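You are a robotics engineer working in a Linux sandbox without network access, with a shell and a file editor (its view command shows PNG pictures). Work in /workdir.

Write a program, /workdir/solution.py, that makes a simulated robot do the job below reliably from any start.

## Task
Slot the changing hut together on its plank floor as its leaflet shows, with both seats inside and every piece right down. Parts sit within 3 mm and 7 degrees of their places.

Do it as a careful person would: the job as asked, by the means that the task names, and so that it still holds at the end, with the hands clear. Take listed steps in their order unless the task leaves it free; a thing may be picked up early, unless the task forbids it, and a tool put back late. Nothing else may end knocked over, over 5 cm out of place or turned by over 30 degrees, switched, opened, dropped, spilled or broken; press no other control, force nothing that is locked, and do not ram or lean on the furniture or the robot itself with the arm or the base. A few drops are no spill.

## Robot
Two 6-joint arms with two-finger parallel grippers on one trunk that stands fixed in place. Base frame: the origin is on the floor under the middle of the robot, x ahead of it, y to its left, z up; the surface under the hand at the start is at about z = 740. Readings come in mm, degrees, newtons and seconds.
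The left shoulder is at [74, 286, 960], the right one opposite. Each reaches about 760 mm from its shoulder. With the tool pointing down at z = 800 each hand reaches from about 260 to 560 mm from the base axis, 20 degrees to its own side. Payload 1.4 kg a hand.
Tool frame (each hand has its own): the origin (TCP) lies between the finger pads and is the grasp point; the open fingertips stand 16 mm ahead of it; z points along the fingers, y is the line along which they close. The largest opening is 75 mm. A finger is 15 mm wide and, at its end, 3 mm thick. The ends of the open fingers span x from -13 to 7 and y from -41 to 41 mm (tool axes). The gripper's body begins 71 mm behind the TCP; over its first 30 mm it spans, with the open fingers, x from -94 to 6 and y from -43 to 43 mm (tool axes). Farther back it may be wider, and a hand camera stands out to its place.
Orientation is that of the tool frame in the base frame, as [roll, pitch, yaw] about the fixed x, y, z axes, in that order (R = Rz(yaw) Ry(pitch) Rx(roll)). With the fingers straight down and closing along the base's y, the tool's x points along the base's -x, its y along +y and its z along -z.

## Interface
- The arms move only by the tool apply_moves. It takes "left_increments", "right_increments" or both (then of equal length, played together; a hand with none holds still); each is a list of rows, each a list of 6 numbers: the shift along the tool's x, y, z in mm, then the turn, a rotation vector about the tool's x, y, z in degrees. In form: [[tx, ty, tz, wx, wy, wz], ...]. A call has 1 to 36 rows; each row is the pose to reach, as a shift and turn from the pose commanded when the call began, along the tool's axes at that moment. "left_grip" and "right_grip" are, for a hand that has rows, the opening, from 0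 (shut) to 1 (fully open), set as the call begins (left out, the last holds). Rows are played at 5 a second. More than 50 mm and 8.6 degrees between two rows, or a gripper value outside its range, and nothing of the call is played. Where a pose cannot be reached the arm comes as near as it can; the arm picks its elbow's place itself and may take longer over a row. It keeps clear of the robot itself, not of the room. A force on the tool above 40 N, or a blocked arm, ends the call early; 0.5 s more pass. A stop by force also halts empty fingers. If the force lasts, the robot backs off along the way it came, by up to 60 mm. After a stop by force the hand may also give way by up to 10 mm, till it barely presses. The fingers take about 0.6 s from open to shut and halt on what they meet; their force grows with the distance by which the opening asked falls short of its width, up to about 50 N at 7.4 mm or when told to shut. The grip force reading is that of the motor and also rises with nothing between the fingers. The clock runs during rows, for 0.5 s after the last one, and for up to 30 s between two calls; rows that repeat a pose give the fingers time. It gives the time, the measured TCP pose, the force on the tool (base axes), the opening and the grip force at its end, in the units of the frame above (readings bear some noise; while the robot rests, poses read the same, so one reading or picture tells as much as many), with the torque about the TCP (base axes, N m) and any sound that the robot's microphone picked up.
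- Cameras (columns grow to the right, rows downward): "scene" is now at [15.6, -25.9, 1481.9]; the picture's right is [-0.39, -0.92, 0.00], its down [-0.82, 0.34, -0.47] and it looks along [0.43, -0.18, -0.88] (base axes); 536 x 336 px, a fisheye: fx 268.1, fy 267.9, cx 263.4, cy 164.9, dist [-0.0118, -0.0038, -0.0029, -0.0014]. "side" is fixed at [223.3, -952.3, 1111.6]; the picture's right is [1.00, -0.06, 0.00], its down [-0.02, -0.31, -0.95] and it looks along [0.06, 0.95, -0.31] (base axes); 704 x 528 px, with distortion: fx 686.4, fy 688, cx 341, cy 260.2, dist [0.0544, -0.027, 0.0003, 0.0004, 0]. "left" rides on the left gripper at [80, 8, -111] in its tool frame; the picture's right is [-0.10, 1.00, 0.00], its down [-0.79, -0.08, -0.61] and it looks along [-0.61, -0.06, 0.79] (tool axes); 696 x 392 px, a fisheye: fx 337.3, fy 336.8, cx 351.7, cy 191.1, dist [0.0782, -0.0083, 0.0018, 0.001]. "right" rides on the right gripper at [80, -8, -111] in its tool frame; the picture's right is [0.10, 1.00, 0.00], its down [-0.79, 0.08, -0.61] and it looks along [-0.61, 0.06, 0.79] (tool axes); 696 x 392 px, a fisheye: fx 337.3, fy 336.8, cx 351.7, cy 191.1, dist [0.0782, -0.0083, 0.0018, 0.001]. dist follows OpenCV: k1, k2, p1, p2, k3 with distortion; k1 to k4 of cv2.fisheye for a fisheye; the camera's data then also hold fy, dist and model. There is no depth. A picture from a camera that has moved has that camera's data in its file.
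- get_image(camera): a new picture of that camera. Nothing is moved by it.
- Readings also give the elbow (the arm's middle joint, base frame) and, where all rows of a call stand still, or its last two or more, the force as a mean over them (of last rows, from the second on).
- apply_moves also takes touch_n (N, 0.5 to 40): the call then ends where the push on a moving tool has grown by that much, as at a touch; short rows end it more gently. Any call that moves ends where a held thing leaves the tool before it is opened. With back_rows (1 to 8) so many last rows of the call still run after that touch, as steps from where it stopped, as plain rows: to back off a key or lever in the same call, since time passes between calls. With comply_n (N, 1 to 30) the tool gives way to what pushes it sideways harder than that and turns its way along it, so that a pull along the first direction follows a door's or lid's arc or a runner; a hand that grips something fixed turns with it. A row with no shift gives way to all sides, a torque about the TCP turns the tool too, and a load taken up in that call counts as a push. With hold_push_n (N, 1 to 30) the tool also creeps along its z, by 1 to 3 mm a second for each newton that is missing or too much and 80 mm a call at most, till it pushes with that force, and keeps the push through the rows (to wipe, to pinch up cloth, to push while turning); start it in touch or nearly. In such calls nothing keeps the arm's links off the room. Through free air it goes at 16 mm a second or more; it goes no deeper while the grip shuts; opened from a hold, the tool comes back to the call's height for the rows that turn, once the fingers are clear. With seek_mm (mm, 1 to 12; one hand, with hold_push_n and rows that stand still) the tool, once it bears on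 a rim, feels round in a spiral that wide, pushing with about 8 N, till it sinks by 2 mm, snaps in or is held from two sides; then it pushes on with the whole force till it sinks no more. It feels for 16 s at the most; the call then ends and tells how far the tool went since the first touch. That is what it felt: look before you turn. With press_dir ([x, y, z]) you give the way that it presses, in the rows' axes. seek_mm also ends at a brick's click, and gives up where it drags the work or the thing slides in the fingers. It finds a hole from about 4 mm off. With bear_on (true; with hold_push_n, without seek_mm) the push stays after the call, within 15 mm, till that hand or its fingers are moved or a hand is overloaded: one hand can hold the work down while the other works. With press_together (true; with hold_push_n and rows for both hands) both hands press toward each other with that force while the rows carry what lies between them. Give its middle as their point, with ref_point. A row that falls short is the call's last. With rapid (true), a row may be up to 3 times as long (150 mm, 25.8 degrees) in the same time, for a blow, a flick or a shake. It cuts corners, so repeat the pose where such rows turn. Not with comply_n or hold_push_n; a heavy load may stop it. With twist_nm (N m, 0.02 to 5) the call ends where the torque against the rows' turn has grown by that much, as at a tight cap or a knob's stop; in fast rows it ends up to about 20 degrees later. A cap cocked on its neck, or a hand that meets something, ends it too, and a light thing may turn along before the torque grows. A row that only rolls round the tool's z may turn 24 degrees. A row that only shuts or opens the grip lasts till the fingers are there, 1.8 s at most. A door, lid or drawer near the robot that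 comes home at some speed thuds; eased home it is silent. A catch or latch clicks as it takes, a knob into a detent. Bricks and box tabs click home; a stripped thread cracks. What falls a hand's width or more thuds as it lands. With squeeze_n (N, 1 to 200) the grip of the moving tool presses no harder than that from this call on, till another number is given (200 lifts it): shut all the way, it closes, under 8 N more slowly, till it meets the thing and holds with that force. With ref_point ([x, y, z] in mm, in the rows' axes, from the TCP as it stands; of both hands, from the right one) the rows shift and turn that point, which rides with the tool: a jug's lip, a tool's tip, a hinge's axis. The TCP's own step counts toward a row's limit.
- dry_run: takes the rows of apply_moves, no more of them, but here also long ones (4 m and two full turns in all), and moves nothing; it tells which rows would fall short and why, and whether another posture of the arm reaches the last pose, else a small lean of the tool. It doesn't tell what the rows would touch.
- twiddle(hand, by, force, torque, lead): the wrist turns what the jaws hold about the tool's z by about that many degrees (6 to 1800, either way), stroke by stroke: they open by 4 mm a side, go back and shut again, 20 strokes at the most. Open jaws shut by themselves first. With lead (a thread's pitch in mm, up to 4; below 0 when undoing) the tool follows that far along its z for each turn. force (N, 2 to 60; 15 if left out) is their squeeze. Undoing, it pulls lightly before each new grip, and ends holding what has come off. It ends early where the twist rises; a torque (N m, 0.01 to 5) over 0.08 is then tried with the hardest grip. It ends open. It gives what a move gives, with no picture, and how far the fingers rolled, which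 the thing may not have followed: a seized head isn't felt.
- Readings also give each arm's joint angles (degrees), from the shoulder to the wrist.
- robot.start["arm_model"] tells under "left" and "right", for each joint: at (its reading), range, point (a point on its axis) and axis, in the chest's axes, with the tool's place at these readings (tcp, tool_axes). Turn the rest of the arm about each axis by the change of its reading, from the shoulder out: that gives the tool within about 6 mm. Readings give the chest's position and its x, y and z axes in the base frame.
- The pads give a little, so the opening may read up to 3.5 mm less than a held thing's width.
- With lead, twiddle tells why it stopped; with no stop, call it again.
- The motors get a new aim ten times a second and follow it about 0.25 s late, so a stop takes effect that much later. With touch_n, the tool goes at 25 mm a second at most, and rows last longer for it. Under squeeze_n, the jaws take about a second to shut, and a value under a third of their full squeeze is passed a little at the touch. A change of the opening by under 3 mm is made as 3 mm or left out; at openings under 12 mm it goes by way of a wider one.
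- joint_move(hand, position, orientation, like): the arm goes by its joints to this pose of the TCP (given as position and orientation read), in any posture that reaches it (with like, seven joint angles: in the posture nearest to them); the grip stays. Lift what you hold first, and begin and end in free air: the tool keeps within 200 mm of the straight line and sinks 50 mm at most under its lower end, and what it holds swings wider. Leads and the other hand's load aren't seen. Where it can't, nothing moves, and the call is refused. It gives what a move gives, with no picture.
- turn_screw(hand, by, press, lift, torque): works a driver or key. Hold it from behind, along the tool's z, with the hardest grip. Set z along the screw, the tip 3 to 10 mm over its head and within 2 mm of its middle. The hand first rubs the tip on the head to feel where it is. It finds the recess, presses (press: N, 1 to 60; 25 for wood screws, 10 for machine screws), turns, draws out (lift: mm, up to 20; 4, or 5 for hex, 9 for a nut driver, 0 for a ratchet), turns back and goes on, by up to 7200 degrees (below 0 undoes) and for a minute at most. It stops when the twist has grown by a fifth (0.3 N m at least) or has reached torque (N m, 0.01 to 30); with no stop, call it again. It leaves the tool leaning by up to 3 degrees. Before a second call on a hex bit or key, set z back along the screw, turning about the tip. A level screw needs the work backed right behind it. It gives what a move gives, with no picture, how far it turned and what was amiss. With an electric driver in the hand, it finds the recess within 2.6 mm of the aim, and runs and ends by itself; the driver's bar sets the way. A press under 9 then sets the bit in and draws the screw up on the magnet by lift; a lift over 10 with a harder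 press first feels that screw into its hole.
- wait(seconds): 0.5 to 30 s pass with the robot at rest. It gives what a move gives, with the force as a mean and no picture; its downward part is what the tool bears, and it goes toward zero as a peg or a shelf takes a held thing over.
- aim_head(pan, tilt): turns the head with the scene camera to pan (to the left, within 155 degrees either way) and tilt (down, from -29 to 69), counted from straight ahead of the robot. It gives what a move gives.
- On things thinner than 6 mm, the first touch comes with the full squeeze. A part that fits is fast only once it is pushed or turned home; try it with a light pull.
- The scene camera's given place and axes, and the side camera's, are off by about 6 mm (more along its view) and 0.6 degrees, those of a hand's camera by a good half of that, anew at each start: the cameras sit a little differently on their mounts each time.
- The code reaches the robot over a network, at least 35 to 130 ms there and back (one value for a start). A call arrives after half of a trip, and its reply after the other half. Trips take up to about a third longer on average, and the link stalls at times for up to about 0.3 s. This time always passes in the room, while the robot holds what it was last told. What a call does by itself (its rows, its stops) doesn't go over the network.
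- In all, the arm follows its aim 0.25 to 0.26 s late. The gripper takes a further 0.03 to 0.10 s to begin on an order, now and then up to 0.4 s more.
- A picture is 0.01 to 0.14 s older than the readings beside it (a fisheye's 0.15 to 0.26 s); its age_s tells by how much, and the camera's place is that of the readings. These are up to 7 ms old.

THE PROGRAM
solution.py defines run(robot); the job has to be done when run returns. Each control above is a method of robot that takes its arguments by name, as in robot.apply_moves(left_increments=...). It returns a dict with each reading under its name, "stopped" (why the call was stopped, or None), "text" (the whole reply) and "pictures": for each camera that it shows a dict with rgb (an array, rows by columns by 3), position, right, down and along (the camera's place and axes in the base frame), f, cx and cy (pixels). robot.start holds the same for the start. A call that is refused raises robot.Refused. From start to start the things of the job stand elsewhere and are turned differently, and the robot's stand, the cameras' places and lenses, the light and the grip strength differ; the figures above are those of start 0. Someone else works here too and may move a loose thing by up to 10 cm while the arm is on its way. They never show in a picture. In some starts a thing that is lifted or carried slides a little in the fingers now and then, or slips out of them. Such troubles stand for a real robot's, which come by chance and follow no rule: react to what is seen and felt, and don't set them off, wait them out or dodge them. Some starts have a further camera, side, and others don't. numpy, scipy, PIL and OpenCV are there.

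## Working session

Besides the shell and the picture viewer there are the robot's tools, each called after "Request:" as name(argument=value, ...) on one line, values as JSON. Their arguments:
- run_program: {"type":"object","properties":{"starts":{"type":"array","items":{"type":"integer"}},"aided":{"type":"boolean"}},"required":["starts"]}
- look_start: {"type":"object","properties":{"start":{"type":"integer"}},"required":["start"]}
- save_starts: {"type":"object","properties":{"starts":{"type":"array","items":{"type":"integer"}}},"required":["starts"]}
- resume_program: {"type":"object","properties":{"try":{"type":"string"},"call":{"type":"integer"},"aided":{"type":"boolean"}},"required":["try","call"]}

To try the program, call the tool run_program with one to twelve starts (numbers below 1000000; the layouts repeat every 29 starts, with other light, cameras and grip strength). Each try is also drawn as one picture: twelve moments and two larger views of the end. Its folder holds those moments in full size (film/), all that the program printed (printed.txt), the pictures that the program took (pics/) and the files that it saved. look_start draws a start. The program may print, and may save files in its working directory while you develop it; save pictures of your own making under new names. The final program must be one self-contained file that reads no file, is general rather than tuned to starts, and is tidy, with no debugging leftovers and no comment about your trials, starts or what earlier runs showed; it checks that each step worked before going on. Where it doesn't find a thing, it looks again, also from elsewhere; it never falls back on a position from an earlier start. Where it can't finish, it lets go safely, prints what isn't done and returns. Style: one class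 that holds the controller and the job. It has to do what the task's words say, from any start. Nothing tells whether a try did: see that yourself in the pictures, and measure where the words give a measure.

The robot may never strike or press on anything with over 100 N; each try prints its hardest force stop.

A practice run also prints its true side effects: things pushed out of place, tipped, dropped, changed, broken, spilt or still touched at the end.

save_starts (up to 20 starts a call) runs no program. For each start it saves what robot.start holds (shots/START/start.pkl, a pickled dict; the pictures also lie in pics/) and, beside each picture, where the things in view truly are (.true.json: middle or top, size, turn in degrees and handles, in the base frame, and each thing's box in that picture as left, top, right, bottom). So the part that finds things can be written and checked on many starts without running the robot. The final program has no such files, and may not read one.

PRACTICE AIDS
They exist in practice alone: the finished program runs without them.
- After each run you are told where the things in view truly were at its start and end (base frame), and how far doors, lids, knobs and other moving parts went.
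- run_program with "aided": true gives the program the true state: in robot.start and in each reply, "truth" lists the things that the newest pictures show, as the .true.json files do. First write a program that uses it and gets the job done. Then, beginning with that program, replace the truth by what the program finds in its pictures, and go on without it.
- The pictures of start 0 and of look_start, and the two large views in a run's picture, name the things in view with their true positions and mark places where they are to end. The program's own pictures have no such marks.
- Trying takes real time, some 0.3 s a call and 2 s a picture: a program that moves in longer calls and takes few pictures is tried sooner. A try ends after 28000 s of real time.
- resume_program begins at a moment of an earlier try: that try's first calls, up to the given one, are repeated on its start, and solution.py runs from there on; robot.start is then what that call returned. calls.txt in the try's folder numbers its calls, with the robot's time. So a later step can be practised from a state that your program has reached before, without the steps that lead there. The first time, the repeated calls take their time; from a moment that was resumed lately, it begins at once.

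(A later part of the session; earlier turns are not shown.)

Request:
run_program(starts=[50,51,53,56,57,71,75,68])

```text
start 50: the program ran to its end; ended at 1159 s after 454 calls; force stops 0; side effects: none; picture: runs/027_start50/film.png
truly, at the start (base frame, mm): cabin seat middle [298.0, -112.0, 760.0], turned -46.0 degrees; cabin seat middle [294.0, -306.0, 760.0], turned 46.0 degrees; striped gable middle [520.0, 140.0, 809.0], turned 0.0 degrees; striped gable middle [520.0, 190.0, 809.0], turned 0.0 degrees; striped gable middle [520.0, 240.0, 809.0], turned 0.0 degrees; plain cabin wall middle [575.0, -275.0, 787.0], turned -90.0 degrees; doorway wall middle [528.0, -275.0, 787.0], turned -90.0 degrees; pink cabin door middle [405.0, 140.0, 783.0], turned 0.0 degrees; purple cabin door middle [405.0, 190.0, 783.0], turned 0.0 degrees; picket fence middle [325.0, 150.0, 772.0], turned -90.0 degrees; picket fence middle [325.0, 240.0, 772.0], turned -90.0 degrees; cabin roof middle [422.0, -275.0, 776.0], turned -90.0 degrees; pennant flag middle [405.0, 275.0, 779.0], turned 90.0 degrees; hut work board middle [440.0, -30.0, 750.0], turned -90.0 degrees; plank floor middle [460.0, -30.0, 754.0], turned -90.0 degrees
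truly, at the end (base frame, mm): cabin seat middle [510.0, -64.0, 765.0], turned -90.0 degrees; cabin seat middle [511.0, 5.0, 765.0], turned 90.0 degrees; striped gable middle [491.0, -100.0, 811.0], turned 0.0 degrees; striped gable middle [490.0, -30.0, 811.0], turned 0.0 degrees; striped gable middle [490.0, 40.0, 811.0], turned 0.0 degrees; plain cabin wall middle [530.0, -30.0, 800.0], turned -90.0 degrees; doorway wall middle [451.0, -30.0, 800.0], turned -90.0 degrees; pink cabin door middle [430.0, 23.0, 785.0], turned 0.0 degrees; purple cabin door middle [430.0, -83.0, 785.0], turned 0.0 degrees; picket fence middle [378.0, -102.0, 774.0], turned -90.0 degrees; picket fence middle [377.0, 43.0, 774.0], turned -90.0 degrees; cabin roof middle [490.0, -30.0, 858.0], turned -90.0 degrees; pennant flag middle [490.0, -46.0, 905.0], turned -91.0 degrees; tower staircase middle [575.0, -550.0, 775.0], turned -90.0 degrees; slide tower middle [575.0, -630.0, 781.0], turned -90.0 degrees
The hut is built.

start 51: the program ran to its end; ended at 1344 s after 561 calls; force stops 0; side effects: none; picture: runs/027_start51/film.png
truly, at the start (base frame, mm): cabin seat middle [290.0, -184.0, 760.0], turned 104.0 degrees; cabin seat middle [303.0, -300.0, 760.0], turned -122.0 degrees; striped gable middle [520.0, 90.0, 809.0], turned 0.0 degrees; striped gable middle [520.0, 140.0, 809.0], turned 0.0 degrees; striped gable middle [520.0, 190.0, 809.0], turned 0.0 degrees; plain cabin wall middle [575.0, -325.0, 787.0], turned -90.0 degrees; doorway wall middle [528.0, -325.0, 787.0], turned -90.0 degrees; pink cabin door middle [405.0, 90.0, 783.0], turned 0.0 degrees; purple cabin door middle [405.0, 140.0, 783.0], turned 0.0 degrees; picket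 fence middle [325.0, 100.0, 772.0], turned -90.0 degrees; picket fence middle [325.0, 190.0, 772.0], turned -90.0 degrees; cabin roof middle [422.0, -325.0, 776.0], turned -90.0 degrees; pennant flag middle [405.0, 225.0, 779.0], turned 90.0 degrees; plank floor middle [460.0, -80.0, 754.0], turned -90.0 degrees; hut work board middle [440.0, -80.0, 750.0], turned -90.0 degrees
truly, at the end (base frame, mm): cabin seat middle [511.0, -44.0, 765.0], turned -90.0 degrees; cabin seat middle [511.0, -114.0, 765.0], turned 89.0 degrees; striped gable middle [491.0, -149.0, 811.0], turned 0.0 degrees; striped gable middle [491.0, -79.0, 811.0], turned 0.0 degrees; striped gable middle [492.0, -9.0, 811.0], turned 0.0 degrees; plain cabin wall middle [531.0, -79.0, 800.0], turned -90.0 degrees; doorway wall middle [451.0, -79.0, 800.0], turned -90.0 degrees; pink cabin door middle [431.0, -26.0, 785.0], turned -1.0 degrees; purple cabin door middle [430.0, -132.0, 785.0], turned -1.0 degrees; picket fence middle [378.0, -151.0, 774.0], turned -90.0 degrees; picket fence middle [378.0, -7.0, 774.0], turned -90.0 degrees; cabin roof middle [491.0, -77.0, 858.0], turned -90.0 degrees; pennant flag middle [491.0, -92.0, 906.0], turned -90.0 degrees; tower staircase middle [575.0, -600.0, 775.0], turned -90.0 degrees
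The plain wall: the right arm stopped short (out of reach).
The flag: it does not sit right.
The hut is built.

start 53: the program ran to its end; ended at 1251 s after 528 calls; force stops 0; side effects: none; picture: runs/027_start53/film.png
truly, at the start (base frame, mm): cabin seat middle [245.0, -198.0, 760.0], turned -46.0 degrees; cabin seat middle [272.0, -374.0, 760.0], turned 76.0 degrees; striped gable middle [470.0, 90.0, 809.0], turned 0.0 degrees; striped gable middle [470.0, 140.0, 809.0], turned 0.0 degrees; striped gable middle [470.0, 190.0, 809.0], turned 0.0 degrees; plain cabin wall middle [525.0, -325.0, 787.0], turned -90.0 degrees; doorway wall middle [478.0, -325.0, 787.0], turned -90.0 degrees; pink cabin door middle [355.0, 90.0, 783.0], turned 0.0 degrees; purple cabin door middle [355.0, 140.0, 783.0], turned 0.0 degrees; picket fence middle [275.0, 100.0, 772.0], turned -90.0 degrees; picket fence middle [275.0, 190.0, 772.0], turned -90.0 degrees; cabin roof middle [372.0, -325.0, 776.0], turned -90.0 degrees; pennant flag middle [355.0, 225.0, 779.0], turned 90.0 degrees; plank floor middle [410.0, -80.0, 754.0], turned -90.0 degrees; hut work board middle [390.0, -80.0, 750.0], turned -90.0 degrees; changing hut leaflet middle [706.0, -82.0, 873.0], turned -87.0 degrees
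truly, at the end (base frame, mm): cabin seat middle [461.0, -114.0, 765.0], turned -90.0 degrees; cabin seat middle [461.0, -45.0, 765.0], turned 89.0 degrees; striped gable middle [441.0, -150.0, 811.0], turned 0.0 degrees; striped gable middle [441.0, -80.0, 811.0], turned 0.0 degrees; striped gable middle [441.0, -10.0, 811.0], turned 0.0 degrees; plain cabin wall middle [481.0, -80.0, 800.0], turned -90.0 degrees; doorway wall middle [401.0, -80.0, 800.0], turned -90.0 degrees; pink cabin door middle [380.0, -24.0, 785.0], turned 0.0 degrees; purple cabin door middle [380.0, -133.0, 785.0], turned 0.0 degrees; picket fence middle [328.0, -152.0, 774.0], turned -90.0 degrees; picket fence middle [328.0, -8.0, 774.0], turned -90.0 degrees; cabin roof middle [441.0, -81.0, 858.0], turned -90.0 degrees; pennant flag middle [441.0, -96.0, 905.0], turned -92.0 degrees; tower staircase middle [525.0, -600.0, 775.0], turned -90.0 degrees; slide tower middle [525.0, -680.0, 781.0], turned -90.0 degrees
The seat: the left arm stopped short (out of reach).
The roof: the left arm stopped short (out of reach).
The hut is built.

start 56: the program ran to its end; ended at 1131 s after 464 calls; force stops 0; side effects: none; picture: runs/027_start56/film.png
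truly, at the start (base frame, mm): cabin seat middle [244.0, -183.0, 760.0], turned 12.0 degrees; cabin seat middle [250.0, -364.0, 760.0], turned 25.0 degrees; striped gable middle [470.0, 140.0, 809.0], turned 0.0 degrees; striped gable middle [470.0, 190.0, 809.0], turned 0.0 degrees; striped gable middle [470.0, 240.0, 809.0], turned 0.0 degrees; plain cabin wall middle [525.0, -275.0, 787.0], turned -90.0 degrees; doorway wall middle [478.0, -275.0, 787.0], turned -90.0 degrees; pink cabin door middle [355.0, 140.0, 783.0], turned 0.0 degrees; purple cabin door middle [355.0, 190.0, 783.0], turned 0.0 degrees; picket fence middle [275.0, 150.0, 772.0], turned -90.0 degrees; picket fence middle [275.0, 240.0, 772.0], turned -90.0 degrees; cabin roof middle [372.0, -275.0, 776.0], turned -90.0 degrees; pennant flag middle [355.0, 275.0, 779.0], turned 90.0 degrees; plank floor middle [410.0, -30.0, 754.0], turned -90.0 degrees; hut work board middle [390.0, -30.0, 750.0], turned -90.0 degrees; changing hut leaflet middle [731.0, -33.0, 873.0], turned -106.0 degrees
truly, at the end (base frame, mm): cabin seat middle [460.0, -65.0, 765.0], turned -91.0 degrees; cabin seat middle [460.0, 5.0, 765.0], turned -91.0 degrees; striped gable middle [439.0, -99.0, 811.0], turned -1.0 degrees; striped gable middle [440.0, -29.0, 811.0], turned -1.0 degrees; striped gable middle [440.0, 41.0, 811.0], turned -1.0 degrees; plain cabin wall middle [480.0, -30.0, 800.0], turned -90.0 degrees; doorway wall middle [400.0, -29.0, 800.0], turned -90.0 degrees; pink cabin door middle [379.0, 23.0, 785.0], turned 0.0 degrees; purple cabin door middle [379.0, -83.0, 785.0], turned 0.0 degrees; picket fence middle [327.0, -102.0, 774.0], turned -90.0 degrees; picket fence middle [327.0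, 43.0, 774.0], turned -90.0 degrees; cabin roof middle [440.0, -28.0, 858.0], turned -90.0 degrees; pennant flag middle [440.0, -44.0, 905.0], turned -90.0 degrees; tower staircase middle [525.0, -550.0, 775.0], turned -90.0 degrees; slide tower middle [525.0, -630.0, 781.0], turned -90.0 degrees; striped lifebuoy middle [475.0, -695.0, 746.0], turned -90.0 degrees
The seat: the left arm stopped short (out of reach).
The hut is built.

start 57: the program ran to its end; ended at 1124 s after 451 calls; force stops 0; side effects: none; picture: runs/027_start57/film.png
truly, at the start (base frame, mm): cabin seat middle [226.0, -289.0, 760.0], turned 94.0 degrees; cabin seat middle [202.0, -409.0, 760.0], turned 92.0 degrees; striped gable middle [420.0, 90.0, 809.0], turned 0.0 degrees; striped gable middle [420.0, 140.0, 809.0], turned 0.0 degrees; striped gable middle [420.0, 190.0, 809.0], turned 0.0 degrees; plain cabin wall middle [475.0, -325.0, 787.0], turned -90.0 degrees; doorway wall middle [428.0, -325.0, 787.0], turned -90.0 degrees; pink cabin door middle [305.0, 90.0, 783.0], turned 0.0 degrees; purple cabin door middle [305.0, 140.0, 783.0], turned 0.0 degrees; picket fence middle [225.0, 100.0, 772.0], turned -90.0 degrees; picket fence middle [225.0, 190.0, 772.0], turned -90.0 degrees; cabin roof middle [322.0, -325.0, 776.0], turned -90.0 degrees; pennant flag middle [305.0, 225.0, 779.0], turned 90.0 degrees; hut work board middle [340.0, -80.0, 750.0], turned -90.0 degrees; plank floor middle [360.0, -80.0, 754.0], turned -90.0 degrees; changing hut leaflet middle [672.0, 35.0, 873.0], turned -89.0 degrees
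truly, at the end (base frame, mm): cabin seat middle [411.0, -44.0, 765.0], turned -90.0 degrees; cabin seat middle [410.0, -115.0, 765.0], turned 90.0 degrees; striped gable middle [391.0, -150.0, 811.0], turned 0.0 degrees; striped gable middle [391.0, -79.0, 811.0], turned 0.0 degrees; striped gable middle [391.0, -10.0, 811.0], turned -1.0 degrees; plain cabin wall middle [431.0, -80.0, 800.0], turned -90.0 degrees; doorway wall middle [351.0, -79.0, 800.0], turned -90.0 degrees; pink cabin door middle [330.0, -26.0, 785.0], turned 0.0 degrees; purple cabin door middle [329.0, -133.0, 785.0], turned 0.0 degrees; picket fence middle [278.0, -152.0, 774.0], turned -90.0 degrees; picket fence middle [278.0, -8.0, 774.0], turned -90.0 degrees; cabin roof middle [391.0, -78.0, 858.0], turned 90.0 degrees; pennant flag middle [392.0, -94.0, 905.0], turned -86.0 degrees; tower staircase middle [475.0, -600.0, 775.0], turned -90.0 degrees; slide tower middle [475.0, -680.0, 781.0], turned -90.0 degrees; striped lifebuoy middle [425.0, -745.0, 746.0], turned -90.0 degrees
The seat: it does not sit right.
The flag: it does not sit right.
The hut is built.

start 71: the program ran to its end; ended at 1301 s after 508 calls; force stops 0; side effects: none; picture: runs/027_start71/film.png
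truly, at the start (base frame, mm): cabin seat middle [369.0, -163.0, 760.0], turned 146.0 degrees; cabin seat middle [365.0, -305.0, 760.0], turned -90.0 degrees; striped gable middle [570.0, 140.0, 809.0], turned 0.0 degrees; striped gable middle [570.0, 190.0, 809.0], turned 0.0 degrees; striped gable middle [570.0, 240.0, 809.0], turned 0.0 degrees; plain cabin wall middle [625.0, -275.0, 787.0], turned -90.0 degrees; doorway wall middle [578.0, -275.0, 787.0], turned -90.0 degrees; pink cabin door middle [455.0, 140.0, 783.0], turned 0.0 degrees; purple cabin door middle [455.0, 190.0, 783.0], turned 0.0 degrees; picket fence middle [375.0, 150.0, 772.0], turned -90.0 degrees; picket fence middle [375.0, 240.0, 772.0], turned -90.0 degrees; cabin roof middle [472.0, -275.0, 776.0], turned -90.0 degrees; pennant flag middle [455.0, 275.0, 779.0], turned 90.0 degrees; tower staircase middle [625.0, -550.0, 775.0], turned -90.0 degrees
truly, at the end (base frame, mm): cabin seat middle [531.0, -2.0, 765.0], turned 85.0 degrees; cabin seat middle [526.0, -71.0, 765.0], turned 85.0 degrees; striped gable middle [503.0, -104.0, 811.0], turned -5.0 degrees; striped gable middle [509.0, -35.0, 811.0], turned -5.0 degrees; striped gable middle [514.0, 35.0, 811.0], turned -5.0 degrees; plain cabin wall middle [548.0, -39.0, 800.0], turned -95.0 degrees; doorway wall middle [469.0, -32.0, 800.0], turned -95.0 degrees; pink cabin door middle [452.0, 23.0, 785.0], turned -5.0 degrees; purple cabin door middle [444.0, -83.0, 785.0], turned -5.0 degrees; picket fence middle [391.0, -97.0, 774.0], turned -95.0 degrees; picket fence middle [402.0, 46.0, 774.0], turned -95.0 degrees; cabin roof middle [509.0, -35.0, 858.0], turned -95.0 degrees; pennant flag middle [507.0, -50.0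, 905.0], turned -96.0 degrees
The fence: the right arm stopped short (out of reach).
The hut is built.

start 75: the program ran to its end; ended at 1468 s after 580 calls; force stops 0; side effects: none; picture: runs/027_start75/film.png
truly, at the start (base frame, mm): cabin seat middle [209.0, -211.0, 760.0], turned 146.0 degrees; cabin seat middle [224.0, -415.0, 760.0], turned 0.0 degrees; striped gable middle [420.0, 90.0, 809.0], turned 0.0 degrees; striped gable middle [420.0, 140.0, 809.0], turned 0.0 degrees; striped gable middle [420.0, 190.0, 809.0], turned 0.0 degrees; plain cabin wall middle [475.0, -325.0, 787.0], turned -90.0 degrees; doorway wall middle [428.0, -325.0, 787.0], turned -90.0 degrees; pink cabin door middle [305.0, 90.0, 783.0], turned 0.0 degrees; purple cabin door middle [305.0, 140.0, 783.0], turned 0.0 degrees; picket fence middle [225.0, 100.0, 772.0], turned -90.0 degrees; picket fence middle [225.0, 190.0, 772.0], turned -90.0 degrees; cabin roof middle [322.0, -325.0, 776.0], turned -90.0 degrees; pennant flag middle [305.0, 225.0, 779.0], turned 90.0 degrees; plank floor middle [360.0, -80.0, 754.0], turned -90.0 degrees; hut work board middle [340.0, -80.0, 750.0], turned -90.0 degrees; changing hut leaflet middle [647.0, 18.0, 873.0], turned -97.0 degrees
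truly, at the end (base frame, mm): cabin seat middle [412.0, -44.0, 765.0], turned -90.0 degrees; cabin seat middle [411.0, -113.0, 765.0], turned -91.0 degrees; striped gable middle [391.0, -149.0, 811.0], turned -1.0 degrees; striped gable middle [392.0, -79.0, 811.0], turned 0.0 degrees; striped gable middle [392.0, -9.0, 811.0], turned -1.0 degrees; plain cabin wall middle [431.0, -79.0, 800.0], turned -90.0 degrees; doorway wall middle [352.0, -52.0, 800.0], turned -90.0 degrees; pink cabin door middle [331.0, -25.0, 785.0], turned 0.0 degrees; purple cabin door middle [331.0, -132.0, 785.0], turned 0.0 degrees; picket fence middle [278.0, -150.0, 774.0], turned -91.0 degrees; picket fence middle [279.0, -6.0, 774.0], turned -90.0 degrees; cabin roof middle [392.0, -79.0, 858.0], turned -90.0 degrees; pennant flag middle [392.0, -93.0, 906.0], turned -90.0 degrees; tower staircase middle [475.0, -600.0, 775.0], turned -90.0 degrees; slide tower middle [475.0, -680.0, 781.0], turned -90.0 degrees; striped lifebuoy middle [425.0, -745.0, 746.0], turned -90.0 degrees
The doorway wall: it does not sit right.
FAILED doorway wall
The flag: it does not sit right.
Not in place: doorway wall.

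start 68: the program ran to its end; ended at 1249 s after 473 calls; force stops 5, the hardest at 40 N; side effects: none; picture: runs/027_start68/film.png
truly, at the start (base frame, mm): cabin seat middle [292.0, -330.0, 760.0], turned 178.0 degrees; cabin seat middle [284.0, -507.0, 749.0], turned 157.0 degrees; striped gable middle [520.0, 40.0, 809.0], turned 0.0 degrees; striped gable middle [520.0, 90.0, 809.0], turned 0.0 degrees; striped gable middle [520.0, 140.0, 809.0], turned 0.0 degrees; plain cabin wall middle [575.0, -375.0, 787.0], turned -90.0 degrees; doorway wall middle [528.0, -375.0, 787.0], turned -90.0 degrees; pink cabin door middle [405.0, 40.0, 783.0], turned 0.0 degrees; purple cabin door middle [405.0, 90.0, 783.0], turned 0.0 degrees; picket fence middle [325.0, 50.0, 772.0], turned -90.0 degrees; picket fence middle [325.0, 140.0, 772.0], turned -90.0 degrees; cabin roof middle [422.0, -375.0, 776.0], turned -90.0 degrees; pennant flag middle [405.0, 175.0, 779.0], turned 90.0 degrees; plank floor middle [460.0, -130.0, 754.0], turned -90.0 degrees; hut work board middle [440.0, -130.0, 750.0], turned -90.0 degrees; changing hut leaflet middle [765.0, -191.0, 873.0], turned -93.0 degrees
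truly, at the end (base frame, mm): cabin seat middle [512.0, -95.0, 765.0], turned 91.0 degrees; cabin seat middle [513.0, -165.0, 765.0], turned 90.0 degrees; striped gable middle [493.0, -197.0, 811.0], turned 0.0 degrees; striped gable middle [493.0, -125.0, 811.0], turned 0.0 degrees; striped gable middle [493.0, -61.0, 811.0], turned 0.0 degrees; plain cabin wall middle [602.0, -378.0, 759.0], turned -103.0 degrees; doorway wall middle [536.0, -375.0, 787.0], turned -90.0 degrees; pink cabin door middle [407.0, 39.0, 783.0], turned 0.0 degrees; purple cabin door middle [406.0, 89.0, 783.0], turned 0.0 degrees; picket fence middle [327.0, 48.0, 772.0], turned -90.0 degrees; picket fence middle [326.0, 138.0, 772.0], turned -90.0 degrees; cabin roof middle [426.0, -376.0, 776.0], turned -90.0 degrees; pennant flag middle [406.0, 175.0, 778.0], turned 91.0 degrees; tower staircase middle [575.0, -650.0, 775.0], turned -90.0 degrees
The plain wall: the work board or the plank floor has moved.
The plain wall: the right arm did not get where it was sent.
The plain wall: the right arm stopped short (stopped in row 9 (right hand): the force on the tool passed its limit at 40 N (the readings are from after the stop); the commanded pose is now the measured one).
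The plain wall: the right arm did not get where it was sent.
The plain wall: the right arm stopped short (stopped in row 32 (right hand): the force on the tool passed its limit at 40 N (the readings are from after the stop); the commanded pose is now the measured one).
The plain wall: the right arm did not get where it was sent.
The plain wall: the right arm stopped short (stopped in row 3 (right hand): the force on the tool passed its limit at 40 N (the readings are from after the stop); the commanded pose is now the measured one).
The plain wall: the plain wall is not to be seen.
FAILED plain wall
The doorway wall: the plain wall is not to be seen.
FAILED doorway wall
The purple door: the plain wall is not to be seen.
FAILED purple door
The pink door: the plain wall is not to be seen.
FAILED pink door
The fence: the plain wall is not to be seen.
FAILED fence
The fence: the plain wall is not to be seen.
FAILED fence
The roof: the plain wall is not to be seen.
FAILED roof
The flag: the plain wall is not to be seen.
FAILED flag
Not in place: plain wall, doorway wall, purple door, pink door, fence, fence, roof, flag.
```

```bash
cd /workdir; ls; ls dev dev/src; wc -l dev/src/*; cat dev/src/00_head.py dev/src/05_kit.py dev/src/07_pieces.py
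```

```text
__pycache__
dev
pics
runs
shots
solution.py
start0
dev:
base0.py
build.sh
camlib.py
chain.py
e1.py
e10.py
e11.py
e12.py
e13.py
e2.py
e3.py
e4.py
e5.py
e6.py
e7.py
e8.py
e9.py
final.py
fl.py
joints.py
mock.py
mockall.sh
plot.py
reach.py
rf.py
seats.py
sheet.py
src
src_v1
src_v2
src_v3
src_v4
src_v5
src_v6
src_v7
sub.py
sum.py
t.sh
tab.py
tr.sh
trace.py
vis.py

dev/src:
00_head.py
05_kit.py
07_pieces.py
10_job.py
15_arms.py
17_plan.py
20_vision.py
25_seeing.py
90_run.py
  116 dev/src/00_head.py
  209 dev/src/05_kit.py
   80 dev/src/07_pieces.py
  346 dev/src/10_job.py
  205 dev/src/15_arms.py
  232 dev/src/17_plan.py
  244 dev/src/20_vision.py
  224 dev/src/25_seeing.py
    3 dev/src/90_run.py
 1659 total
"""Slots the changing hut together on its plank floor.

The program carries a drawing of the kit. It renders that drawing for a camera
and fits the edges to the picture, which gives the true place of the hand and of
each piece. Lengths are in mm and angles in degrees. Poses are 4 x 4 matrices in
the work board's frame (origin in the middle of the plank floor's top as it lies at
first, x to its back, z up) unless they are called readings, which are in the
robot's base frame.
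"""
from contextlib import contextmanager, suppress
from itertools import product
from types import SimpleNamespace as Record

import cv2
import numpy as np
from scipy.spatial import ConvexHull
from scipy.spatial.distance import cdist
from scipy.spatial.transform import Rotation

inv = np.linalg.inv
norm = np.linalg.norm

JOINTS = [0, 1, 3, 4, 5, 6]                         # the readings that belong to real joints
FRICTION = np.array([.45, .33, .9, .75, .8, .74])   # how far each joint trails its command
DRAG = np.array([0, .115, 0, .3, 0, 0])             # and how much further for each unit of its load
NEUTRAL = np.array([20., 20, 95, 60, 90, 0])
PARKED = np.array([-35., -15, 105, 65, 90, 0])
SAME = np.eye(4)
LIFT = 28                                           # how far a piece is lifted before it is carried
EASY_REACH = 575                                    # how far ahead a hand can hold a wall without leaning
Trouble = RuntimeError                              # a step did not work, and has to be tried again


# ------------------------------------------------------------------- poses

def frame(at=(0, 0, 0), turn=(0, 0, 0)):
    """The pose with this origin and this rotation vector."""
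    pose = np.eye(4)
    pose[:3, :3] = cv2.Rodrigues(np.radians(np.asarray(turn, float)))[0]
    pose[:3, 3] = at
    return pose


def six(pose):
    """A pose as its origin and rotation vector."""
    return np.concatenate([pose[:3, 3], np.degrees(cv2.Rodrigues(pose[:3, :3])[0][:, 0])])


def difference(pose, other):
    """The shift and turn that lead from one pose to the other, along the board's axes."""
    step = six(other @ inv(pose))
    step[:3] = other[:3, 3] - pose[:3, 3]
    return step


def displaced(pose, step):
    """The pose after a shift and turn along the board's axes."""
    return frame(pose[:3, 3] + step[:3], step[3:]) @ frame(-pose[:3, 3]) @ pose


def nudged(pose, step):
    """The pose after a shift and turn along its own axes."""
    return pose @ frame(step[:3], step[3:])


def raised(pose, height):
    return frame((0, 0, height)) @ pose


def withdrawn(tool):
    return tool @ frame((0, 0, -60))


def apply(pose, points):
    return np.asarray(points) @ pose[:3, :3].T + pose[:3, 3]


def flat(x, y, z, yaw=0):
    return frame((x, y, z), (0, 0, yaw))


def between(path, marks, places):
    """The rows of a path, which lie at these marks, interpolated at other places."""
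    return np.stack([np.interp(places, marks, column) for column in np.transpose(path)], 1)


def cross(a, b):
    return a[..., [1, 2, 0]] * b[..., [2, 0, 1]] - a[..., [2, 0, 1]] * b[..., [1, 2, 0]]


def twists(axes, points, at):
    """The shift and turn at a place for one degree about each axis, as columns."""
    return np.vstack([np.radians(cross(axes, at - points)).T, axes.T])


def hand_pose(at, yaw=0, pitch=0, roll=0):
    """A tool pointing down, then rolled, pitched forward and yawed."""
    return frame(at, (0, 0, yaw)) @ frame(turn=(0, -pitch, 0)) @ frame(turn=(roll, 0, 0)) @ frame(turn=(0, 180, 0))


def project(lens, points):
    """Pixels of points that are given in a fisheye camera's frame."""
    radius = np.hypot(points[..., 0], points[..., 1]) + 1e-9
    angle = np.arctan2(radius, points[..., 2])
    scale = angle * np.polyval(lens.poly, np.minimum(angle, 1.4) ** 2) / radius
    return points[..., :2] * scale[..., None] * lens.focal + lens.centre


def unproject(lens, pixels):
    """Rays with z = 1 through pixels of a fisheye camera."""
    plane = (np.asarray(pixels, float) - lens.centre) / lens.focal
    radius = norm(plane, axis=-1) + 1e-9
    angles = np.linspace(0, 1.4, 3000)
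    angle = np.interp(radius, angles * np.polyval(lens.poly, angles ** 2), angles)
    return np.concatenate([plane * (np.tan(angle) / radius)[..., None], np.ones_like(radius)[..., None]], -1)


# ------------------------------------------------------------------ shapes

WOOD, PLANK, SEAM, TABLE = (210, 170, 110), (215, 180, 115), (165, 130, 80), (205, 160, 105)
GREY, CREAM, WHITE, BLACK = (190, 193, 188), (220, 208, 182), (228, 222, 215), (42, 42, 42)
TEAL, YELLOW, NAVY, GREEN = (45, 145, 128), (245, 180, 30), (28, 38, 50), (45, 110, 40)
PINK, PURPLE, RED, ORANGE = (215, 95, 135), (130, 70, 170), (195, 38, 32), (240, 115, 40)
SLOT_WALL, SLOT_BED, DOWEL = (60, 42, 22), (110, 88, 55), (180, 130, 80)
PALETTE = [WOOD, TABLE, GREY, CREAM, BLACK, TEAL, YELLOW, GREEN, PINK, PURPLE, RED, ORANGE]

GROUND = [(-900, 900, -1200, 1200, -90, -22, TABLE), (-180, 140, -360, 360, -22, -16, GREY),
          (-150, 120, 145, 335, -16, -2, WOOD), (55, 128, -340, -150, -16, -2, WOOD)]
BEAM = (-80, 161, -435, 435, 790, 860)              # the robot's shoulder beam, shoulders and mast, in its base frame
TRUNK = [BEAM, (20, 105, 255, 345, 860, 1000), (20, 105, -345, -255, 860, 1000), (-120, 15, -75, 75, 860, 1600)]


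def face(corners, colour, outward):
    """A convex face. With no colour it is an opening in what was drawn before."""
    corners = np.array(corners, float)
    normal = np.cross(corners, np.roll(corners, -1, 0)).sum(0)
    if norm(normal) < 1e-6:
        return []
    if normal @ outward < 0:
        corners, normal = corners[::-1], -normal
    return [(corners, normal / norm(normal), colour)]


def tube(ring, other, colour, sign=1):
    """The faces between two convex rings; with sign -1 they are seen from inside."""
    ring, other = np.array(ring, float), np.array(other, float)
    middle = (ring.mean(0) + other.mean(0)) / 2
    quads = [np.array([ring[i - 1], ring[i], other[i], other[i - 1]]) for i in range(len(ring))]
    return [f for quad in quads for f in face(quad, colour, sign * (quad.mean(0) - middle))]


def solid(ring, other, colour):
    along = np.mean(other, 0) - np.mean(ring, 0)
    return tube(ring, other, colour) + face(ring, colour, -along) + face(other, colour, along)


def oblong(x0, x1, y0, y1, z):
    return [(x0, y0, z), (x1, y0, z), (x1, y1, z), (x0, y1, z)]


def box(x0, x1, y0, y1, z0, z1, colour):
    return solid(oblong(x0, x1, y0, y1, z0), oblong(x0, x1, y0, y1, z1), colour)


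def circle(x, y, z, radius, count=16):
    return [(x + radius * np.cos(a), y + radius * np.sin(a), z) for a in np.arange(count) * 2 * np.pi / count]


def pit(mouth, throat, depth):
    """A blind hole whose mouth narrows to its throat."""
    bed = np.array(throat) * (1, 1, 0) + (0, 0, mouth[0][2] - depth)
    return (face(mouth, None, (0, 0, 1)) + tube(mouth, throat, WOOD, -1) + tube(throat, bed, SLOT_WALL, -1)
            + face(bed, SLOT_BED, (0, 0, 1)))


def slot(x, y, z, size_x, size_y, lead=1.2, depth=11):
    a, b = size_x / 2, size_y / 2
    return pit(oblong(x - a - lead, x + a + lead, y - b - lead, y + b + lead, z),
               oblong(x - a, x + a, y - b, y + b, z - 2), depth)


def round_hole(x, y, z, radius, depth):
    return pit(circle(x, y, z, radius + 1.2), circle(x, y, z - 2, radius), depth)


def plate(bottom, top, colours, rim, stripe=1000):
    """A 3 mm plate in the x-z plane, from the right halves of its lower and upper outline."""
    bottom, top = (np.array([(-x, z) for x, z in half[::-1]] + half, float) for half in (bottom, top))
    cuts = [x for x in (np.arange(-9, 9) + .5) * stripe if abs(x) < top[-1, 0]]
    cuts = np.unique(np.round(np.r_[bottom[:, 0], top[:, 0], cuts], 3))
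    faces = []
    for a, b in zip(cuts, cuts[1:]):
        corners = [(x, np.interp(x + inward, *line.T)) for x, inward, line in
                   ((a, 1e-4, bottom), (b, -1e-4, bottom), (b, -1e-4, top), (a, 1e-4, top))]
        colour = colours[round((a + b) / 2 / stripe) % len(colours)]
        for side in (-1, 1):
            faces += face([(x, 1.5 * side, z) for x, z in corners], colour, (0, side, 0))
    outline = np.vstack([bottom, top[::-1]])
    for (x0, z0), (x1, z1) in zip(outline, np.roll(outline, -1, 0)):
        faces += face([(x0, -1.5, z0), (x1, -1.5, z1), (x1, 1.5, z1), (x0, 1.5, z0)], rim, (z1 - z0, 0, x0 - x1))
    return faces


def painted(corners, colour, layer):
    """A patch of paint on both sides of a plate; corners are (x, z, ...)."""
    return [f for side in (-1, 1)
            for f in face([(c[0], side * (1.5 + .02 * layer), c[1]) for c in corners], colour, (0, side, 0))]


def porthole(z, radius, ring):
    return painted(circle(0, z, 0, ring), CREAM, 1) + painted(circle(0, z, 0, radius), NAVY, 2)


def tab(half, width):
    return [(half - 2, -10), (half, -7), (half, 0), (width, 0)]


def gable_faces():
    top = [(0, 108), (36, 83.1), (38.2, 72), (38.2, 38), (41.8, 38), (41.8, 72), (44, 77.5), (52, 72)]
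    return plate(tab(25, 52), top, (CREAM, TEAL), CREAM, 10.4) + porthole(70, 8.2, 11)


def wall_faces(colours, doorway):
    notch = [(-4.5, 0), (-1.9, 7), (-1.9, 38), (1.9, 38), (1.9, 7), (4.5, 0)]
    bottom = notch[3:] + doorway + [(70 + x, z) for x, z in notch] + [(83, 0)]
    return plate(bottom, [(83, 76)], colours, CREAM, 10.4)


def door_faces(colour):
    return (plate(tab(11, 16), [(16, 56)], (colour,), CREAM) + porthole(42, 6, 8)
            + painted(oblong(-12, 12, 4, 25.5, 0), CREAM, 1) + painted(oblong(-11.2, 11.2, 4.8, 24.7, 0), colour, 2))


def fence_faces():
    top = [(x + dx, z) for x in (0, 12, 24) for dx, z in ((-4, 19), (-4, 28), (0, 34), (4, 28), (4, 19))]
    return plate(tab(18, 28), top[2:-1], (CREAM,), CREAM)


def seat_faces():
    return box(-18, 18, -8, 8, 0, 24, WOOD) + box(-23, 23, -10, 10, 24, 28, ORANGE)


def roof_faces():
    faces = box(-75, 75, -7, 7, 45, 61, WHITE) + round_hole(0, 0, 61, 3.3, 14)
    for side in (-1, 1):
        section = [(0, 42.5), (side * 61.3, 0), (side * 63, 2.5), (0, 46.1)]
        faces += solid([(-88, y, z) for y, z in section], [(88, y, z) for y, z in section], RED)
        end = [(0, 42.5), (-26, 24.5), (26, 24.5)]
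        faces += solid([(side * 73, y, z) for y, z in end], [(side * 76, y, z) for y, z in end], RED)
    return faces


def flag_faces():
    pennant = [[(x, y, z) for x, z in ((3, 44), (30, 53), (3, 62))] for y in (-.5, .5)]
    return (solid(circle(0, 0, 0, 3, 10), circle(0, 0, 62, 3, 10), DOWEL) + tube(*pennant, CREAM)
            + face(pennant[0], GREEN, (0, -1, 0)) + face(pennant[1], GREEN, (0, 1, 0)))


def floor_faces():
    faces = box(-95, 95, -110, 110, -16, 0, PLANK)
    for x in range(-84, 85, 12):
        faces += face(oblong(x - .3, x + .3, -110, 110, .02), SEAM, (0, 0, 1))
    for side in (-1, 1):
        faces += (slot(30, 70 * side, 0, 50.6, 3.6) + slot(-31, 53 * side, 0, 22.6, 3.6)
                  + slot(-83, 72 * side, 0, 3.6, 36.6) + slot(50, 35 * side, 0, 16.6, 36.6))
    return faces + slot(30, 0, 0, 50.6, 3.6)


def board_faces():
    """The work board with its two racks."""
    slots = ([(60, y, 50.6, 3.6) for y in (170, 220, 270)] + [(-55, y, 22.6, 3.6) for y in (170, 220)]
             + [(-135, y, 3.6, 36.6) for y in (180, 270)] + [(x, -245, 3.6, 167) for x in (68, 115)])
    return ([f for *extent, colour in GROUND[1:] for f in box(*extent, colour)]
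            + [f for x, y, *size in slots for f in slot(x, y, -2, *size)] + round_hole(-55, 290, -2, 3.3, 11))


def finger_faces(side):
    """One finger in the tool's frame, with its pad at y = 0."""
    sections = [(16, -6, 0, 3), (8, -14, 0, 3.8), (-14, -36, 1.5, 8.5), (-47, -90, 5, 23), (-61, -94, 4, 24.5)]
    rings = [oblong(back, 6, side * inner, side * outer, z) for z, back, inner, outer in sections]
    return [f for a, b in zip(rings, rings[1:]) for f in solid(a, b, BLACK)]


def palm_blocks():
    """The gripper's body, the wrist and the hand camera in the tool's frame."""
    return [box(-94, 6, -52, 52, -90, -61, BLACK), box(-74, -14, -30, 30, -205, -90, BLACK),
            box(-14, 76, -10, 10, -128, -120, BLACK), box(74, 104, -22, 22, -138, -104, BLACK)]


def hull(points):
    """The planes of the convex hull of points."""
    return np.unique(ConvexHull(np.reshape(points, (-1, 3))).equations.round(4), axis=0)


def block(x0, x1, y0, y1, z0, z1):
    return hull(list(product((x0, x1), (y0, y1), (z0, z1))))


def skin(faces, spacing):
    """Points all over the faces."""
    points = []
    for corners, _, _ in faces:
        for triangle in (corners[[0, i - 1, i]] for i in range(2, len(corners))):
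            count = int(2 * np.ptp(triangle, axis=0).max() / spacing) + 1
            a, b = np.tril_indices(count + 1)
            points.append(np.stack([count - a, a - b, b], 1) @ triangle / count)
    points = np.vstack(points)
    points = points[np.argsort(-norm(points - points.mean(0), axis=1))]
    return points[np.unique(np.floor(points / spacing), axis=0, return_index=True)[1]]


def shape(faces):
    """Faces packed for drawing."""
    rims = [(c[:, None] + (np.roll(c, -1, 0) - c)[:, None] * np.arange(4)[:, None] / 4).reshape(-1, 3)
            for c, _, _ in faces]
    return Record(rims=np.vstack(rims), starts=np.cumsum([0] + [len(r) for r in rims]),
                  normals=np.array([n for _, n, _ in faces]), opening=[c is None for _, _, c in faces],
                  colours=np.array([c or BLACK for _, _, c in faces], float), planes=hull(np.vstack(rims)))


def body(mesh, pose, weight=0., masks=False):
    """A thing in the drawing. Its edges count with weight; one that masks hides the edges near its outline."""
    return Record(shape=mesh, pose=pose, weight=weight, masks=masks, score=0, count=0)


# ------------------------------------------------------------------ pieces

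def grips_at(spots, width, best_pitch):
    """Ways to hold a piece across its y at these (x, z, cost), from either end and at many pitches."""
    return [Record(pose=hand_pose((x, 0, z), yaw, pitch), width=width, cost=cost + abs(pitch - best_pitch) / 15)
            for (x, z, cost), yaw, pitch in product(spots, (0, 180), range(-30, 71, 5))]


def seat_grips():
    """A seat is held across its top or, which also serves for a tipped one, by the ends of its top."""
    lengthwise = [Record(pose=hand_pose((0, 0, 26), yaw, pitch) @ frame((0, 0, -back)), width=46,
                         cost=1 + back / 6 + min(abs(pitch - 10), 45) / 15)
                  for yaw, pitch, back in product((90, -90), range(-115, 116, 5), (6, 11, 15))
                  if back < 15 or abs(pitch) > 55]
    return grips_at([(0, 34, 0), (-14, 34, 1), (14, 34, 1)], 20, 10) + lengthwise


def piece(name, faces, colour, start, goals=(), grips=(), guides=(), **more):
    """A piece of the kit, with the poses in which it is in its place (goals).

    Each of its guides is something that it has to slip into or over: the heights over its place at which it meets
    it and is through, and how far to feel for it along x and y.
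    """
    part = body(shape(faces), start)
    vars(part).update(dict(
        name=name, colour=colour, goals=goals, grips=grips, guides=guides, skin=skin(faces, 6), troubles=[],
        seen=start is not None,
        loose=start is None,    # no slot holds it
        lies=[],                # the ways it may rest when loose
        stops=[],               # places where it may wait for the other hand or for a new grip, the better kinds first
        host=None,              # the piece whose top it goes into
        trust=.2,               # the weight of its edges when a hand's place is found
        away=0,                 # how far in front of its place it is held first
        give=1.5,               # how far it may be tilted as it goes in
        swivel=.4,              # how far it may be turned out of the plane of the pads
        play=False,             # its place does not centre it
        slack=(2.6, 2.6, 4.5),  # how far off its place it may end along x and y, and how far turned
        leeway=0), **more)      # how far the planning eases its limits for it
    part.feet = part.skin[part.skin[:, 2] < part.skin[:, 2].min() + 1]
    return part


def leaflet_steps():
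    """The pieces in the order of the leaflet, with their places in the racks and in the hut."""
    floor = piece("plank floor", floor_faces(), PLANK, SAME, trust=1)
    floor_slot = [(10, 5, 1.5, 3.5)]
    tipped = [frame((0, 0, 8), (turn, 0, 0)) for turn in (85, -85)]
    leaning = [frame((0, 0, abs(lean) / 7), (lean, 0, 0)) for lean in (0, 12, -12)]
    spots = list(product([(-45, 0, 0), (-135, -60, -16), (-135, 60, -16)], range(0, 360, 30)))
    seats = [piece("seat", seat_faces(), ORANGE, None, [flat(50, y, -11, yaw) for yaw in (90, -90)], seat_grips(),
                   [(11, 7.5, 3, 3)], lies=[SAME] + tipped, swivel=2.5,
                   stops=[[flat(*at, yaw) @ lie for lie in lies for at, yaw in spots] for lies in (leaning, tipped)])
             for y in (35, -35)]
    gables = [piece("gable", gable_faces(), TEAL, flat(60, 220 + 50 * i, -2), [flat(30, 70 * i, 0)],
                    grips_at([(0, 90, 0), (15, 80, 1), (-15, 80, 1)], 3, 10), floor_slot,
                    stops=[[flat(30, 70 * j, 0) for j in range(i + 1, 2)]]) for i in (-1, 0, 1)]
    along = [(x, z, abs(x) / 25 + (z - 66) / 6) for x in range(-70, 71, 10) for z in (66, 73, 80)]
    walls = [piece(name, wall_faces(colours, doorway), colours[1], flat(rack, -245, -13, 90), [flat(x, 0, 0, 90)],
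                   grips_at(along, 3, 10), [(83, 68, 0, 3.5), (38, 30, 12, 0)], give=6)
             for name, colours, doorway, rack, x in (
                 ("plain wall", (CREAM, TEAL), [], 115, 70),
                 ("doorway wall", (WHITE, YELLOW), [(19, 0), (19, 58), (51, 58), (51, 0)], 68, -10))]
    corner = [(0, 46, 0), (-7, 48, .3), (-11, 52, .8), (-12, 57, 1.5), (-16, 55, 2.5)]
    doors = [piece(name, door_faces(colour), colour, flat(-55, rack, -2), [flat(-31, y, 0)], grips_at(corner, 3, 20),
                   floor_slot, away=15, stops=[[flat(60, 220, -3), flat(60, 170, -3)]])
             for name, colour, rack, y in (("purple door", PURPLE, 220, -53), ("pink door", PINK, 170, 53))]
    fences = [piece("fence", fence_faces(), CREAM, flat(-135, rack, -2, 90), [flat(-83, y, 0, 90)],
                    grips_at([(0, 24, 0)], 3, 10), floor_slot, stops=[[flat(-83, -y, 0, 90)]] * (y < 0))
              for rack, y in ((180, -72), (270, 72))]
    roof = piece("roof", roof_faces(), RED, None, [flat(30, .7, 65.5, yaw) for yaw in (90, -90)],
                 grips_at([(x, 61.5, abs(x) / 20) for x in range(-60, 61, 20)], 14, 10), [(19, 11, 6, 0)],
                 lies=[SAME], trust=1, give=3, play=True, slack=(2.9, 2, 4.5))
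    droop = frame(turn=(0, 2, 0))       # half as far as the flag leans toward its pennant when it is let go
    racked, *turned = [flat(-55, 290, -13, yaw) @ droop for yaw in (90, -90, -45, 0)]
    flag = piece("flag", flag_faces(), GREEN, racked @ droop, [flat(30, 0, 114, -90) @ droop],
                 grips_at([(0, 38, 0), (0, 48, 1)], 6, 25), [(13, 8, 0, 0)],
                 stops=[turned], host=roof, play=True, slack=(2.6, 2.6, 3.2))
    return [floor] + seats + gables + walls + doors + fences + [roof, flag]
```

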